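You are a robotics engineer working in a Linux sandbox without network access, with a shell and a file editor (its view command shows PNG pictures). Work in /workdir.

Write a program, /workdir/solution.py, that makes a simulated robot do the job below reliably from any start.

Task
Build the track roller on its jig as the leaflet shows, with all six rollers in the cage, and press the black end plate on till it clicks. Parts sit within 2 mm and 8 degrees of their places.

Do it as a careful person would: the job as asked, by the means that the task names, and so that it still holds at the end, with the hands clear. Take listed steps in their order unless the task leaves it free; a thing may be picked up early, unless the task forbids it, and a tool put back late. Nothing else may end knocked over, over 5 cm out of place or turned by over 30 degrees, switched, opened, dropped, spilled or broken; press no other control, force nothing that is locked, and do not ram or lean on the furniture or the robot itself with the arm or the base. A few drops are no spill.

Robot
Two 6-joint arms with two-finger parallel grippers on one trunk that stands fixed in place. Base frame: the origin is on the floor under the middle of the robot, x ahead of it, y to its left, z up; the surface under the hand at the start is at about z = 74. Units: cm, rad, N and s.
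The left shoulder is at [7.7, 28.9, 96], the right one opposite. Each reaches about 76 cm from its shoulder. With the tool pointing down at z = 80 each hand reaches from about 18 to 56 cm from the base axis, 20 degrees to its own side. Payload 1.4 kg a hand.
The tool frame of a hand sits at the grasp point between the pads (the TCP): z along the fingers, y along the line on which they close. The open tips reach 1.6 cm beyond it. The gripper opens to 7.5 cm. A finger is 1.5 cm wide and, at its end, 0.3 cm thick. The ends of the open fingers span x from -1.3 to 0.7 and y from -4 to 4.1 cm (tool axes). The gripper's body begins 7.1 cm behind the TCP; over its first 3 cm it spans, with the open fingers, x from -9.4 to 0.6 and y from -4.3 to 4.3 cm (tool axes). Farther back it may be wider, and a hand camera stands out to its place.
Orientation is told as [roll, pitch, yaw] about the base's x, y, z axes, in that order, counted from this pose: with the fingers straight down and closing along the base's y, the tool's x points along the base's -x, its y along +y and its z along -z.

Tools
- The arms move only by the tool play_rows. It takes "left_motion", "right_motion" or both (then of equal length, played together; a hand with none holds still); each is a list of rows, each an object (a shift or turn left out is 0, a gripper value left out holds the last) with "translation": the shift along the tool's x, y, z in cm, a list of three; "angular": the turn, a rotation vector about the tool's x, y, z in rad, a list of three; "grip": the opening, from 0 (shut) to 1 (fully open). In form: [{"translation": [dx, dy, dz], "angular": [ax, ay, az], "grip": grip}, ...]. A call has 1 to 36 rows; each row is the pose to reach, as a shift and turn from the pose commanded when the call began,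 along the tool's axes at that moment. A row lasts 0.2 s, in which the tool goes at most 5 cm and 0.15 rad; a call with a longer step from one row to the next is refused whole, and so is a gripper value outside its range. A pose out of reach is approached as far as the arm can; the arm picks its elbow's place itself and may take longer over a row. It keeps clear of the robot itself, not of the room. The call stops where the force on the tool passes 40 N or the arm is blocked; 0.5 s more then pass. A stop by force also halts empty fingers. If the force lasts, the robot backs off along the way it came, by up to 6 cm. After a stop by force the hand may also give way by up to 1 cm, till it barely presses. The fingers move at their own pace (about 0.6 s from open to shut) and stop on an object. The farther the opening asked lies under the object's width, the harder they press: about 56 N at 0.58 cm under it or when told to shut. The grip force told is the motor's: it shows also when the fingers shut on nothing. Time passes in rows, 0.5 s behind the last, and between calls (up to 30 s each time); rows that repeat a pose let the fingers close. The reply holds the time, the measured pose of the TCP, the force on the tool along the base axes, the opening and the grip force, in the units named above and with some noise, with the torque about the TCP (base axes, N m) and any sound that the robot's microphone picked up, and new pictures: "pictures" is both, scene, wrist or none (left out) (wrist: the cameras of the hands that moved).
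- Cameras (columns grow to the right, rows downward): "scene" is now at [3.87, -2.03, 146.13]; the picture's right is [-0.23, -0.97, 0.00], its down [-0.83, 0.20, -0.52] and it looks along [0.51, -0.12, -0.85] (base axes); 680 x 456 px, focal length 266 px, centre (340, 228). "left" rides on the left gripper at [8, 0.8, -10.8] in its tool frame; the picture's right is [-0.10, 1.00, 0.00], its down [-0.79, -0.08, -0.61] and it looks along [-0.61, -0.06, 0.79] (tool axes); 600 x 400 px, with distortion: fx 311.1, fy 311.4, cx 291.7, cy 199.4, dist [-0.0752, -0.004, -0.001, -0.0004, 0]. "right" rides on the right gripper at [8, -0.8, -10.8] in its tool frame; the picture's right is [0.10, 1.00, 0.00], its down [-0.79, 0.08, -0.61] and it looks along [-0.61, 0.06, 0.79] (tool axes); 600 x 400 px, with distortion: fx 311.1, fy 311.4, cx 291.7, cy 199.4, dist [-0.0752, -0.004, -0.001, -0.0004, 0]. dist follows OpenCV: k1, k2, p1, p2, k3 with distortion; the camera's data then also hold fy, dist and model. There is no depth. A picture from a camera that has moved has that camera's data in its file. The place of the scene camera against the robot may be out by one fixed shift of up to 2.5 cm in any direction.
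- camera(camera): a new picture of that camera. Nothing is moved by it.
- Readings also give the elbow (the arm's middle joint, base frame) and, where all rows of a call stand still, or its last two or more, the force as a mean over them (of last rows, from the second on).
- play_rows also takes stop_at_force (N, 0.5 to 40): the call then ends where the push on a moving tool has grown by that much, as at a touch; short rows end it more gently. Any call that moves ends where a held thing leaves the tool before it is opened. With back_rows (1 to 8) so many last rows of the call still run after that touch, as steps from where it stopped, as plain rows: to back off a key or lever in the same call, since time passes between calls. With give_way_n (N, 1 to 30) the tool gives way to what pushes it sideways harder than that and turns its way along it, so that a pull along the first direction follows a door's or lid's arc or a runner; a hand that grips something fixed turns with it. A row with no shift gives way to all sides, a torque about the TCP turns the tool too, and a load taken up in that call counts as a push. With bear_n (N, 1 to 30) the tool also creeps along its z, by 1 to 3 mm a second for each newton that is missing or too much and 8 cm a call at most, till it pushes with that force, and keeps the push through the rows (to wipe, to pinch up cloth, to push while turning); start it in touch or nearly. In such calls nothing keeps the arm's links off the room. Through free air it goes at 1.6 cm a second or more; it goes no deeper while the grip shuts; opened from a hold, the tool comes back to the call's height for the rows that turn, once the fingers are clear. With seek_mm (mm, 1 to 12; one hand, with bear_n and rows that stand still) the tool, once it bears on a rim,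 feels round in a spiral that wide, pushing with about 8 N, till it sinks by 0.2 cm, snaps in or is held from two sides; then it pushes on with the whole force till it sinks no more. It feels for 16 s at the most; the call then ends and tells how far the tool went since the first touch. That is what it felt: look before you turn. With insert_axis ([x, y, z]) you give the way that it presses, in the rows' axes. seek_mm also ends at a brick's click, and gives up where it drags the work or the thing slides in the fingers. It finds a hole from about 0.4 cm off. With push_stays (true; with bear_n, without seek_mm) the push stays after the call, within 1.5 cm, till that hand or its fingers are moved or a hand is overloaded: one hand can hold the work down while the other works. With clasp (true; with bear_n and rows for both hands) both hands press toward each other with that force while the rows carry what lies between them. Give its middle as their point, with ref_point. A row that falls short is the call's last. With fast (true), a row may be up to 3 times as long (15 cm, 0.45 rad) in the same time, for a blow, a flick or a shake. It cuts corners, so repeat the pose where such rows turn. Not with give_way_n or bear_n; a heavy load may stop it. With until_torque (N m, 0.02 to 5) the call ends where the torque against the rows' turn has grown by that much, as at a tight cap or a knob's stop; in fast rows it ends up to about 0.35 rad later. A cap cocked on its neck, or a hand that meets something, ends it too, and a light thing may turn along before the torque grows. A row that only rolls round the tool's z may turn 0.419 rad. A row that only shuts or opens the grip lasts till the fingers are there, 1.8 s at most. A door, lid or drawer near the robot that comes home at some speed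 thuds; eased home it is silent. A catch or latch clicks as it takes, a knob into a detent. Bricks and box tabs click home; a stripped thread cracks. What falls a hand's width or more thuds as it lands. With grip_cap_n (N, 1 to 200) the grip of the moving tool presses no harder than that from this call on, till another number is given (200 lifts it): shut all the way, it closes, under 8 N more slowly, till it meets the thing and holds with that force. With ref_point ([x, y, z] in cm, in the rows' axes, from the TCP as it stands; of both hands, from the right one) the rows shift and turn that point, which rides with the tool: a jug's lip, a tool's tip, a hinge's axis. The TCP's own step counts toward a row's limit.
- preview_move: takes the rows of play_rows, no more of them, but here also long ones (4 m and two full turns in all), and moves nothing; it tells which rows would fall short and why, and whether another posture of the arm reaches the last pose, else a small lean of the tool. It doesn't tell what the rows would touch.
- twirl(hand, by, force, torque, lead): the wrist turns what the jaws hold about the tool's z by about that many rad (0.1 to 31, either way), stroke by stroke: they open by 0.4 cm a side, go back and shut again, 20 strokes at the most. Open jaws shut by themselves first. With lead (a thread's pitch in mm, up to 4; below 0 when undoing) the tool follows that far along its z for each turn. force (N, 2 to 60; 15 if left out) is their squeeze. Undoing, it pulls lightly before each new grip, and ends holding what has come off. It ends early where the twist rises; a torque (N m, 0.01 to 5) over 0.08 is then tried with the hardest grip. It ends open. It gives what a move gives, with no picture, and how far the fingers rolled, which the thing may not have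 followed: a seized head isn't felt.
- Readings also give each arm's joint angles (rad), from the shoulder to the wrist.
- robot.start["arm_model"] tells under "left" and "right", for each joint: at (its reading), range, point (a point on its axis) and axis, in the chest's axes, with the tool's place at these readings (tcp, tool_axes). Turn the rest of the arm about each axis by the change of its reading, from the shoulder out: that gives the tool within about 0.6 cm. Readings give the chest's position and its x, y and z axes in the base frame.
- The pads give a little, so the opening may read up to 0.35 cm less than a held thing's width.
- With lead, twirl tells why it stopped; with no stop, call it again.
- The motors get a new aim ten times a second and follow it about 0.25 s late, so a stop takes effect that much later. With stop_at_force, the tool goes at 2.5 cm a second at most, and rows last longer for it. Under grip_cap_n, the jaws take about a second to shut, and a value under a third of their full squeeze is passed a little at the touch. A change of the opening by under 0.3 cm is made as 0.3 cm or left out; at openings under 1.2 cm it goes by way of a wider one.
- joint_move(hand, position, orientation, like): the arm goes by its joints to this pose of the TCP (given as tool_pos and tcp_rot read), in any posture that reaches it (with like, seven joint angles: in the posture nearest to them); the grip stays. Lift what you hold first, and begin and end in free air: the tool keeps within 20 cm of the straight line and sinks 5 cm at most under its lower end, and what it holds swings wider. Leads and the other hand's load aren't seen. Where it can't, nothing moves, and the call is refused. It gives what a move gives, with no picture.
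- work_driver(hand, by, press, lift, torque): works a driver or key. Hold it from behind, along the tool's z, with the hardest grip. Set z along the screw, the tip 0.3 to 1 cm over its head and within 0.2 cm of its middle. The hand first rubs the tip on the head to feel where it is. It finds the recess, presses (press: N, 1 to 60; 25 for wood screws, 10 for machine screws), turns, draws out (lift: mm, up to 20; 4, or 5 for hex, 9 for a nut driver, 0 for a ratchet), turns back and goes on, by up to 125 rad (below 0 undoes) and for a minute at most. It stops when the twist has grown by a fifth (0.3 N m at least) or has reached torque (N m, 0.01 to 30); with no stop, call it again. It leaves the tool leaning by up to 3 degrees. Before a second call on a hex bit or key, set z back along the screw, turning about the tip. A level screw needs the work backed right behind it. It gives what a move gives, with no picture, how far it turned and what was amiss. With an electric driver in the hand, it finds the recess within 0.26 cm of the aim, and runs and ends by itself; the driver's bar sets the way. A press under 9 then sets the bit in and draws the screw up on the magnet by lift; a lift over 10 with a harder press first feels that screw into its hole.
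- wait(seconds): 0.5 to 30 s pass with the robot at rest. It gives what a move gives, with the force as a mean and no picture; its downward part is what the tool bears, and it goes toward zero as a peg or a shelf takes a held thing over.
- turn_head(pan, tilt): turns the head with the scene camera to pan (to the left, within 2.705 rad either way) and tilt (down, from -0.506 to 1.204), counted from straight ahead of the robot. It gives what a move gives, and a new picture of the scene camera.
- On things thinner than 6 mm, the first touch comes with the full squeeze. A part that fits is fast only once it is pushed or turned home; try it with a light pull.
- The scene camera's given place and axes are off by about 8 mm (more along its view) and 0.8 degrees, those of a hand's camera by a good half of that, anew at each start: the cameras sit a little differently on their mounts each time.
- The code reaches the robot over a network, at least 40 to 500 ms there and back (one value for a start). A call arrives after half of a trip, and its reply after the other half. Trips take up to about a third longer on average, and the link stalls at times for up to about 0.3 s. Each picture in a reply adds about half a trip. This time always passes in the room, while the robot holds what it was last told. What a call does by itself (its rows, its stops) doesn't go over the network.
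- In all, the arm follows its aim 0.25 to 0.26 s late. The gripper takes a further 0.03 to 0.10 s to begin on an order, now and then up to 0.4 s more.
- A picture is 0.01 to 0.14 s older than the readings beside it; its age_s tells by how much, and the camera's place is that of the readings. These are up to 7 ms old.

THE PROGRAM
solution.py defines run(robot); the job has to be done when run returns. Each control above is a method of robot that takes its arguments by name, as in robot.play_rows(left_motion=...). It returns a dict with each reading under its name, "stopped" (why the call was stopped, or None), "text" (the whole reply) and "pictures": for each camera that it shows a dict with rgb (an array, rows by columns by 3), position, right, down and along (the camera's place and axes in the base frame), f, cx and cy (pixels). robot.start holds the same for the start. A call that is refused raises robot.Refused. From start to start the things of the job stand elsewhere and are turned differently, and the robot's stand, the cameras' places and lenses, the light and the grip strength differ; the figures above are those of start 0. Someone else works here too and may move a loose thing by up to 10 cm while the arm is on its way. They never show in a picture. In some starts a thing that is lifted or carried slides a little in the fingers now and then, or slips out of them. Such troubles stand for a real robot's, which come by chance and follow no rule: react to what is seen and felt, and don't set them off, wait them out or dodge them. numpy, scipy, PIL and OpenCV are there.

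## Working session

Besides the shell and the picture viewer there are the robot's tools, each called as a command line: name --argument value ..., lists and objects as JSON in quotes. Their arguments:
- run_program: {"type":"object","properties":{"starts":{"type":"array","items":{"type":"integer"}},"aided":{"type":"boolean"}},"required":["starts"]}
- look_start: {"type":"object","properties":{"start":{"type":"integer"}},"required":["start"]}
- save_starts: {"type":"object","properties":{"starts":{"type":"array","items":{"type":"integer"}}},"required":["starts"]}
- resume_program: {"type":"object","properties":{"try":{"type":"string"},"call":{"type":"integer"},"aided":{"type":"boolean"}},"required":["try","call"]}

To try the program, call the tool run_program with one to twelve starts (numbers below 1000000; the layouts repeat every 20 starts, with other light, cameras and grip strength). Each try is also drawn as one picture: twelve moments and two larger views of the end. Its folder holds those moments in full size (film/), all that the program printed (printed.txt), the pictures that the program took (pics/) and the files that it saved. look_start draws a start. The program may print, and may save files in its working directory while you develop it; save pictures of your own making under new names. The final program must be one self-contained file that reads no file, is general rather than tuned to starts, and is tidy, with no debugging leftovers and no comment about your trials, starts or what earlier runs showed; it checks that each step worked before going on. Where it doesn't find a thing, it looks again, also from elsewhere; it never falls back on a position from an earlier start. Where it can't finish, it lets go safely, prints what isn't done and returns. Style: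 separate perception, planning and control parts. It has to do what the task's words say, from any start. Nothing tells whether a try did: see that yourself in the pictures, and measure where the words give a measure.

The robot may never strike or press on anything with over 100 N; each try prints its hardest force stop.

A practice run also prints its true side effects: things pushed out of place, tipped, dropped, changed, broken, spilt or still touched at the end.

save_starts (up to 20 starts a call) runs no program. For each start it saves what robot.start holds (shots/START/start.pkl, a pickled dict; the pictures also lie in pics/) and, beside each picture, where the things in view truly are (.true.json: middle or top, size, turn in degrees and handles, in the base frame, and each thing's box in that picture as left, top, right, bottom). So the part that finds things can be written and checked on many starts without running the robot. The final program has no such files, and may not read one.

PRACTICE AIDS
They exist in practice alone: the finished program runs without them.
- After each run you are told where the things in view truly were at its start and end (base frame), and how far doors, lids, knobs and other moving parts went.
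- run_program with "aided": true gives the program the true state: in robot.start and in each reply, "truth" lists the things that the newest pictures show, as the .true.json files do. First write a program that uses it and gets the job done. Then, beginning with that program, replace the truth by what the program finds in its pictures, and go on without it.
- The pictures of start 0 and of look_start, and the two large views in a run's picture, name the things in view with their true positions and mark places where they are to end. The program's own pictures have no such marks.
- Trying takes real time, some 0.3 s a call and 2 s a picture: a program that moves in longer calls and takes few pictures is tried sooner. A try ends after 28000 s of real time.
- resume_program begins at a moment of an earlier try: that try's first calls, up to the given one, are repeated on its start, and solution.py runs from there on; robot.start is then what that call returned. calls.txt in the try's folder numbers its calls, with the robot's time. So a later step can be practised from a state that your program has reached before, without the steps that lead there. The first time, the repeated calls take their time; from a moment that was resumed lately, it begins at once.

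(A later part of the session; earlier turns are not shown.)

View /workdir/a.png

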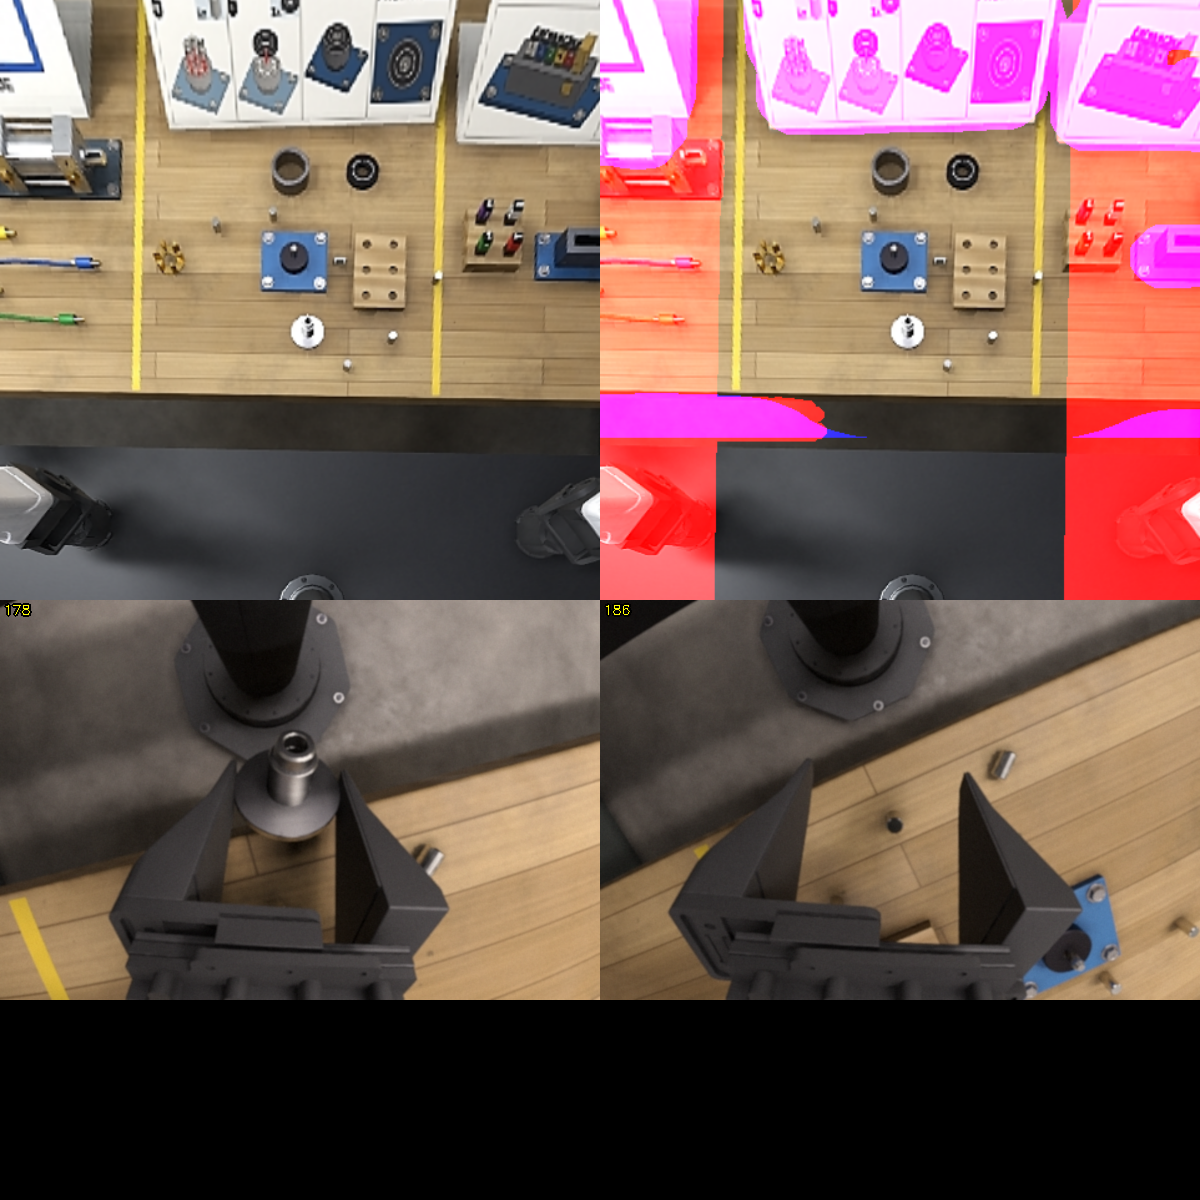

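```bash
cd /workdir; wc -l src/*.py; cat src/f_plan.py
```

```text
   204 src/a_geometry.py
   305 src/b_view.py
   205 src/c_jig.py
   197 src/d_parts.py
   351 src/e1_survey.py
   188 src/e2_close.py
   192 src/e3_astray.py
   393 src/f_plan.py
   209 src/g_arm.py
   711 src/h_job.py
  2955 total


# ======================================================================================
# Planning
# ======================================================================================

TILTS = np.radians([-33, -24, -12, 0, 8, 15, 22, 29, 36, 43, 50])
RIGHTING_TILTS = np.radians([(-25, 50), (-21, 53), (-17, 55)])
RISE = 2.5
WORK_OPENING, PRESS_FORCE = 3.0, 30


def hand_points(opening):
    """Points on the skin of the hand, in the tool's frame, densest at the fingertips. Given
    several openings, the fingers are there at each."""
    points = []
    for z in (TIP, 1.3, 1.0, 0.6, 0.1, -0.5, -1.2, -2.0, -2.7, -3.8, -4.7, -6.0):
        xs = np.linspace(finger_back(z), TIP_FRONT, 4 if z > 0 else 6)
        points += [(x, side * (gap / 2 + depth), z) for x, gap, side, depth
                   in product(xs, np.atleast_1d(opening), (1, -1), (0, finger_thickness(z)))]
    points += [(x, y, -7.1) for x in (-9.4, -6, -3, TIP_FRONT) for y in (-4.4, -2, 0, 2, 4.4)]
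    points += [(x, y, z) for x, z in ((4, -10.1), (8, -10.1), (10.1, -12.2), (9, -15))
               for y in (-2.9, 0, 2.9)]
    points += [(-4.4 + 3.5 * x, 3.5 * y, z) for x, y, _ in spoke(np.arange(8) * np.pi / 4)
               for z in (-13, -18, -23)]
    return np.array(points)


def skin(opening, load=None):
    """Points on the hand and on the part it holds, in the tool's frame."""
    return np.vstack([hand_points(opening)] + ([carry(load.pose, load.kind.skin)] if load else []))


def stand_off(model, tool, points):
    """How far the tool has to move out to pass the platform on its way up or down."""
    spots = model.on_base(tool[None], points)
    low = spots[spots[..., 2] < PLATFORM_TOP + 0.5]
    return float(np.max(PLATFORM + 2.3 - low[:, 0], initial=0))


def way_up(tools):
    """From where a hand comes down, for each cm of height: from straight above, or along
    its fingers if they lean far back, as they do to reach under something."""
    return np.where(tools[..., 2, :1] > 0.48, tools[..., :3, 2] / tools[..., 2, 2:3], Z)


def grasp_pose(kind, foot, yaw, tilt):
    """The tool pose(s) that hold a part whose underside is at foot."""
    yaw, tilt = np.broadcast_arrays(yaw, tilt)
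    pad = 0.05 + 0.2 * np.clip(tilt / 0.5, -1, 1)
    if kind is FALLEN_ROLLER:
        pad = np.where(tilt <= RIGHTING_TILTS[-1, 0], 0.35, pad - 0.3)
    ahead = TIP * np.sin(tilt) - pad * np.cos(tilt)
    below = TIP * np.cos(tilt) + np.maximum(TIP_FRONT * np.sin(tilt), TIP_BACK * np.sin(tilt))
    point = foot - ahead[..., None] * spoke(yaw) + (kind.grip_height + below)[..., None] * Z
    return hand_pose(point, yaw, tilt)


def grasp_yaws(kind, pose):
    """The turns of the hand at which the fingers may take a part."""
    if kind.facets:
        return heading_of(pose) + np.arange(kind.facets) * 2 * np.pi / kind.facets
    return np.radians(np.arange(0, 360, 10))


@dataclass
class Move:
    """A way to take a thing and put it down: the arm, its yaw and tilt at either end, and
    where the part is to be."""

    cost: float
    side: str = None
    take: tuple = None
    put: tuple = None
    goal: np.ndarray = None


class Planner:
    """Chooses arms, grasps and paths that keep clear of the bench's things. It shuns poses
    like those in failures."""

    TOO_COSTLY = 12.0

    def __init__(self, bench, models):
        self.bench, self.models = bench, models
        self.failures = {side: [] for side in models}

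    def reach_cost(self, side, tools, rise):
        model = self.models[side]
        angles = model.angles(np.stack([tools, shift(rise * Z) @ tools]))
        slack = model.kin.slack(angles).min(0)
        contorted = (0.5 * angles[0, :, 4] ** 2
                     + 5 * ramp(-angles[0, :, 1], 0.35, 0.55) * ramp(angles[0, :, 2], 1.9, 2.15))
        return np.where(slack > 0.035, 2 * np.exp(-np.abs(slack) / 0.12) + contorted, np.inf)

    def clearance(self, side, tools, points, without=None):
        """How far the points keep from known solids, and how far above unknown things.
        The robot itself insists on a gap at the platform."""
        spots = carried(tools, points)
        room = np.where(points[:, 2] < -3, spots[..., 2] - TABLE - 0.5, 9).min(1)
        for solid in self.bench.solids(without):
            near = solid.beyond(place_of(tools)) < 18
            if near.any():
                room[near] = np.minimum(room[near], solid.distance(spots[near]).min(1))
        for height in (0, 2.2):
            raised = shift(height * way_up(tools)) @ tools
            true, reckoned = off_platform(self.models[side].on_base(raised, points))
            gap = np.where(points[:, 2] < -4, 1.5, 0.9)
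            room = np.minimum(room, np.minimum(true - 0.4, reckoned - gap).min(1))
        heights = self.bench.grid.lookup(self.bench.heights, spots)
        return room, np.where(heights > 0, spots[..., 2] - TABLE - heights, 9).min(1)

    def sight_cost(self, side, tools, point, without=None):
        """Above zero where something stands between the camera and the point."""
        model = self.models[side]
        eyes = place_of(tools @ model.mount())
        rays = point + (eyes[:, None] - point) * np.linspace(0.1, 1, 25)[:, None]
        room = np.min([solid.distance(rays) for solid in self.bench.solids(without)]
                      + [off_platform(rays - model.origin) - 0.5], axis=0)
        return ramp(-room.min(1), -1.0, 0.0)

    def cost(self, side, tools, opening, without=None, rise=6.0, dip=3.5):
        """How awkward each pose is for an arm; infinite where it can't be taken. dip: how far
        the hand may go below the height that unknown things could have."""
        costs = self.reach_cost(side, tools, rise)
        able = np.isfinite(costs)
        if able.any():
            room, headroom = self.clearance(side, tools[able], hand_points(opening), without)
            cramped = 0.8 / (np.clip(room, 0, 2) + 0.1) + 2 * np.maximum(1.5 - headroom, 0)
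            costs[able] += np.where((room > 0.12) & (headroom > -dip), cramped, np.inf)
        for failed in self.failures[side]:
            alike = np.einsum("nij,ij->n", tools[:, :3, :3], failed[:3, :3]) > 1 + 2 * np.cos(0.4)
            costs += 2.0 * (alike & (apart(place_of(tools), place_of(failed)) < 3.5))
        return costs

    def grasp_costs(self, side, kind, pose, tilts, opening, without=None):
        """For each tilt, the least cost of holding a part at pose, and the yaw for it."""
        yaws = grasp_yaws(kind, pose)
        tools = grasp_pose(kind, place_of(pose), yaws, tilts[:, None]).reshape(-1, 4, 4)
        costs = self.cost(side, tools, opening, without)
        raised = shift(2 * Z) @ tools
        costs += 2 * self.sight_cost(side, raised, place_of(pose) + (kind.height + 1) * Z, without)
        if apart(place_of(pose), self.bench.axis) < 3:
            jig = invert(raised @ self.models[side].mount()) @ self.bench.jig
            costs += 3 * ramp(-jig[:, 1, 3] / jig[:, 2, 3], 0.38, 0.6)
        costs = costs.reshape(len(tilts), -1)
        return costs.min(1), yaws[costs.argmin(1)]

    def mounting(self, thing, last_side=None):
        """The best move of a part onto the jig. A roller is best seen with the hand upright."""
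        kind = thing.kind
        if kind is FALLEN_ROLLER or thing.askew:
            return Move(np.inf)
        goals = [seat @ shift(kind.fall * Z) for seat in self.bench.seats(kind)]
        dislike = np.where(TILTS < 0.55, 3 * np.tan(0.6 + np.clip(TILTS, 0, 0.55)) - 2, np.inf)
        return self.transfer(thing, goals, last_side, dislike if kind is ROLLER else 0)

    def transfer(self, thing, goals, last_side=None, dislike=0):
        """The best move of a thing to one of the goal poses. dislike: a cost for each tilt."""
        best, kind = Move(np.inf), thing.kind
        openings = [release_opening(kind)] + [kind.grip_width] * (kind is ROLLER)
        for side in self.models:
            take, take_yaws = self.grasp_costs(side, kind, thing.pose, TILTS, kind.opening, thing)
            take += 4 * (TILTS - 0.1) ** 2 + dislike + 0.5 * (side != last_side)
            for goal in goals if np.isfinite(take).any() else ():
                put, put_yaws = self.grasp_costs(side, kind, goal, TILTS, openings, thing)
                k = np.argmin(take + put)
                if take[k] + put[k] < best.cost:
                    best = Move(take[k] + put[k], side,
                                (take_yaws[k], TILTS[k]), (put_yaws[k], TILTS[k]), goal)
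        return best

    def righting(self, thing):
        """The best move that stands a fallen roller up, by tilting the hand that holds it."""
        best, (first, last) = Move(np.inf), RIGHTING_TILTS.T
        yaws = np.radians(np.arange(0, 360, 15))
        for side in self.models:
            take, take_yaws = self.grasp_costs(side, FALLEN_ROLLER,
                                               thing.pose, first, ROLLER.opening, thing)
            for k in np.flatnonzero(np.isfinite(take)):
                for spot in self.free_spots(thing, 16):
                    tools = righted_pose(first[k], spot, yaws, last[k])
                    put = (self.cost(side, tools, ROLLER.opening, thing)
                           + 0.03 * apart(spot, thing.foot))
                    if take[k] + put.min() < best.cost:
                        best = Move(take[k] + put.min(), side, (take_yaws[k], first[k]),
                                    (yaws[put.argmin()], last[k]), upright(spot))
        return best

    def free_spots(self, thing, count):
        """Places on the bare table, within easy reach, with the most room round them."""
        bench = self.bench
        cells = bench.grid.points(TABLE)[::8, ::8]
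        room = np.min([bench.distance_to((bench.heights > 0) | bench.scenery)[::8, ::8]]
                      + [solid.beyond(cells) for solid in bench.solids(thing)], axis=0)
        reach = np.min([np.abs(apart(cells, model.kin.base) - 38)
                        for model in self.models.values()], axis=0)
        fit = ((room > thing.kind.radius + 2.5) & (cells[..., 0] > PLATFORM + 10)
               & (apart(cells, bench.axis) > 11) & (bench.beyond_bay(cells) < -5))
        worth = (np.minimum(room, 8) - 0.5 * np.maximum(reach - 4, 0)
                 - 0.1 * apart(cells, thing.foot))
        spots = []
        for spot in cells[fit][np.argsort(-worth[fit])]:
            if len(spots) < count and all(apart(spot, other) > 4 for other in spots + [thing.foot]):
                spots.append(spot)
        return spots

    def relay(self, thing, last_side=None):
        """The best move to a free spot, from where the next one will be easier."""
        goals = []
        for spot in self.free_spots(thing, 16):
            shoulder = min((model.kin.base for model in self.models.values()),
                           key=lambda base: apart(base, spot))
            goals.append(upright(spot, np.arctan2(*(spot - shoulder)[1::-1])))
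        if thing.kind is FALLEN_ROLLER:
            goals.sort(key=lambda goal: min(
                self.grasp_costs(side, thing.kind, goal,
                                 RIGHTING_TILTS[:, 0], ROLLER.opening, thing)[0].min()
                for side in self.models))
        return self.transfer(thing, goals[:4], last_side)

    def rescue(self, thing):
        """The arm and tool pose that take a part across its level diameter, however it lies, so
        that a tilt of the hand will set it up. A roller may have to be pinched lengthwise
        instead, or with the edges of the fingers."""
        kind, pose = thing.part, thing.as_part.pose
        small = kind is ROLLER
        turns, tilts, bites, slides = grid_of(
            np.radians(np.arange(0, 360, 10)), np.radians(np.arange(-35, 56, 5)),
            (-0.2, 0, 0.2, 0.4, 0.7), (0, -0.35, 0.35) if small else 0)
        yaws = heading_of(pose) + turns
        axes = pose[:3, 2] @ hand_pose(0 * Z, yaws, tilts)[:, :3, :3]
        skew = np.abs(axes[:, 1])
        lengthwise = (np.abs(np.sin(turns)) > 0.99) & (skew > 0.5) & small
        upright_tilts = np.arctan2(-axes[:, 0], -axes[:, 2])
        dislike = np.select([skew < 0.12, lengthwise],
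                            [3 * (upright_tilts - 0.1) ** 2 + 20 * skew, 12], np.inf)
        dislike += (np.interp(bites, (-0.2, 0.2, 0.7), (30 if small else np.inf, 3, 0))
                    + 8 * np.abs(slides))
        grips = carry(pose, np.outer(np.where(lengthwise, kind.height / 2, kind.waist), Z))
        tools = (hand_pose(grips, yaws, tilts)
                 @ shift(np.outer(bites - TIP, Z) + np.outer(slides, X)))
        tools, dislike = tools[np.isfinite(dislike)], dislike[np.isfinite(dislike)]
        costs = {side: dislike + self.cost(side, tools, rescue_opening(kind), thing)
                 for side in self.models}
        return self.cheapest(dict.fromkeys(costs, tools), costs)

    def shoving(self, thing):
        """The arm, and the tool's first and last pose, for pushing a roller out of a tight
        spot with the shut fingertips; Nones if there is no way."""
        ways, lengths, sides, turns, tilts = grid_of(
            np.radians(np.arange(0, 360, 12)), (1.3, 3.0, 6.0), (0, -0.5, 0.5, -0.9, 0.9),
            np.arange(4) * np.pi / 2, np.radians([-20, 0, 29]))
        ahead, foot = spoke(ways), self.bench.ground(thing.middle)
        if thing.part is not ROLLER or thing.middle[2] > foot[2] + 1.5:
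            return None, None
        track = foot + 0.3 * Z + np.linspace(0, 1, 9)[:, None, None] * lengths[:, None] * ahead
        room = np.min([solid.beyond(track)
                       for solid in self.bench.solids(thing) if solid.top > foot[2]], axis=0)
        free = room.min(0) > min(room[0, 0], 1.0) - 0.1
        dislike = (3 * np.maximum(3 - room[-1], 0) + 0.3 * lengths
                   + 3 * np.abs(sides) + 4 * (tilts - 0.1) ** 2)
        tools = (hand_pose(foot + sides[:, None] * np.cross(Z, ahead), ways + turns, tilts)
                 @ shift(-TIP * Z))
        tools = shift(np.outer(0.35 + TIP_FRONT * np.abs(np.sin(tilts)), Z)) @ tools
        strokes = (shift(np.linspace(-1.9, lengths - 1.2, 5)[..., None] * ahead) @ tools)[:, free]
        costs = {side: dislike[free]
                 + np.max([self.cost(side, poses, 0, thing) for poses in strokes], axis=0)
                 for side in self.models}
        return self.cheapest(dict.fromkeys(costs, strokes[[0, -1]].swapaxes(0, 1)), costs)

    def unloading(self, side, load):
        """The tool pose that puts the held part on a free spot, as upright as may be; or None."""
        yaws, tilts = grid_of(np.radians(np.arange(0, 360, 20)),
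                              np.radians(np.arange(-70, 76, 2.5)))
        tools = hand_pose(0 * Z, yaws, tilts)
        parts = tools @ load.pose
        hand, part = (carried(*points)[..., 2].min(1) for points in (
            (tools, hand_points(FULL_OPENING)), (parts, load.kind.skin)))
        falls = np.maximum(part - hand + np.where(np.abs(tilts - 0.15) < 0.7, 0.15, 0.9), 0)
        leans = np.arccos(np.clip(parts[:, 2, 2], -1, 1))
        if load.kind is ROLLER:
            leans = np.minimum(leans, np.abs(leans - np.pi / 2) + 0.5)
        dislike = 10 * leans + 30 * np.maximum(leans - 1.15, 0) + 3 * falls
        tools = shift(np.outer(falls - part, Z) - place_of(parts) * (X + Y)) @ tools
        likely = dislike < dislike.min() + 4
        spots = self.free_spots(Thing(load.kind, upright(self.bench.axis)), 12)
        if not spots:
            return None
        tools = np.vstack([shift(spot) @ tools[likely] for spot in spots])
        costs = (np.tile(dislike[likely], len(spots))
                 + self.cost(side, tools, rescue_opening(load.kind)))
        return self.cheapest({side: tools}, {side: costs})[1]

    def over_work(self, height, last_side=None, angle=0.0):
        """The arm and upright tool pose with the fingertips about the jig's axis, at a height
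        over the table, from which the hand can still turn by angle."""
        yaws = np.radians(np.arange(0, 360, 10))
        tools = hand_pose(self.bench.axis + (height + TIP) * Z, yaws, 0 * yaws)
        costs = {side: 0.5 * (side != last_side)
                 + np.max([self.cost(side, shift(0.6 * Z) @ tools @ turn(2, -turned), WORK_OPENING)
                           for turned in (0, angle)], axis=0)
                 for side in self.models}
        return self.cheapest(dict.fromkeys(costs, tools), costs)

    @staticmethod
    def cheapest(tools, costs):
        """The arm and pose of the least cost; Nones if no arm can take any."""
        least, side = min((costs[side].min(initial=np.inf), side) for side in costs)
        return (side, tools[side][costs[side].argmin()]) if np.isfinite(least) else (None, None)

    def sweep(self):
        """Points whose close views cover the job's part of the bench, the nearest first."""
        points = carry(self.bench.jig, [(x, y, 0) for x in (-20, -7, 9) for y in (-17, 0, 17)])
        points[:, 0] = np.maximum(points[:, 0], PLATFORM + 5)
        return [point + 5 * Z for point in points]

    def aimed(self, side, point, yaws, tilts, aims):
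        """Tool poses in which the point lies at aims, given in the camera's frame."""
        return hand_pose(point, yaws, tilts) @ shift(-carry(self.models[side].mount(), aims))

    def viewpoint(self, point, reach, last_side=None, without=None, avoid=()):
        """The arm and tool pose for a steep, close look at what is within reach of a point, not
        from the places in avoid."""
        yaws, tilts, slopes, ranges = grid_of(
            np.radians(np.arange(0, 360, 15)), np.radians(np.arange(-25, 51, 12.5)),
            (-0.3, -0.17), max(17.5, 2.2 * reach) + np.array([0, 3.5, 7.5]))
        tools, costs = {}, {}
        for side, model in self.models.items():
            tools[side] = self.aimed(side, point, yaws, tilts,
                                     ranges[:, None] * (Z + np.outer(slopes, Y)))
            eyes = place_of(tools[side] @ model.mount())
            costs[side] = (self.cost(side, tools[side], FULL_OPENING, None, RISE, 0) + 0.15 * ranges
                           + 3 * apart(eyes, point) / np.maximum(eyes[:, 2] - point[2], 1)
                           + 8 * self.sight_cost(side, tools[side], point, without)
                           + sum(4 * ramp(-np.linalg.norm(eyes - eye, axis=1), -12, -4)
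                                 for eye in avoid)
                           + 1.5 * (side != last_side))
        return self.cheapest(tools, costs)

    def tour(self, side, count, rng):
        """Tool poses from which the arm's camera sees the jig in many different ways."""
        yaws, tilts, across, down, ranges = rng.uniform(
            (-np.pi, -0.4, -0.35, -0.38, 18), (np.pi, 0.6, 0.35, -0.25, 27), (4000, 5)).T
        aims = unit(np.c_[across, down, np.ones_like(down)]) * ranges[:, None]
        tools = self.aimed(side, self.bench.axis + Z, yaws, tilts, aims)
        tools = tools[self.reach_cost(side, tools, RISE) < 1.5]
        room, headroom = self.clearance(side, tools, hand_points(FULL_OPENING))
        tools = tools[(room > 3.0) & (headroom > 3.5) & (tools[:, 2, 3] > TABLE + 9)][:count]
        return tools[np.argsort(self.models[side].angles(tools)[:, 5])]

    def route(self, side, start, end, opening, load=None):
        """Joint rows from start to end, lifted over whatever is between. load: the part
        that rides with the tool."""
        model, bench = self.models[side], self.bench
        first, last = model.tool(start), model.tool(end)
        count = int(max(np.abs(end - start).max() / 0.07,
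                        1.2 * np.linalg.norm(place_of(last - first)) / 2.2)) + 2
        angles = np.linspace(start, end, count)
        tools = np.array([model.tool(row) for row in angles])
        points = skin(opening, load)
        spots = carried(tools, points)
        tallest = max([kind.height for kind in PARTS
                       if bench.missing(kind) - (load is not None and kind is load.kind)] + [2.0])
        heights = bench.grid.lookup(ndimage.maximum_filter(bench.heights, 11), spots)
        roof = TABLE + np.maximum(heights, tallest)
        roof[model.on_base(tools, points)[..., 0].min(0) < PLATFORM + 1.9] = PLATFORM_TOP + 0.8
        roof += 2.5 if load is None else 1.4
        for solid in bench.solids():
            roof = np.where(solid.beyond(spots) < 2.0, np.maximum(roof, solid.top + 2.5), roof)
        needed = np.maximum(roof - spots[..., 2], 0).max(1)
        steps = np.abs(np.arange(count) - np.arange(count)[:, None])
        lifts = (needed - 1.0 * np.maximum(steps - 1, 0)).max(1)
        up, down = (np.arange(0, lifts[k], 1.0) for k in (0, -1))
        path = np.vstack([shift(np.outer(up, Z)) @ first, shift(np.outer(lifts, Z)) @ tools,
                          shift(np.outer(down[::-1], Z)) @ last])
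        return list(np.clip(model.angles(path), *(model.kin.limits + [0.01, -0.01]).T))[1:]


def release_opening(kind):
    return kind.grip_width + 0.6 if kind is ROLLER else kind.opening


def rescue_opening(kind):
    return min(2 * kind.radius + 2.0, FULL_OPENING)


def righted_pose(first_tilt, spot, yaw, tilt):
    """The tool pose(s) that stand a fallen roller, taken at first_tilt, on its edge at spot."""
    middle = carry(invert(grasp_pose(FALLEN_ROLLER, 0 * Z, 0.0, first_tilt)), ROLLER.radius * Z)
    lean = np.pi / 2 - (tilt - first_tilt)
    height = ROLLER.height / 2 * np.cos(lean) + ROLLER.radius * np.sin(lean)
    return hand_pose(spot + height * Z + 0 * spoke(yaw), yaw, tilt) @ shift(-middle)
```

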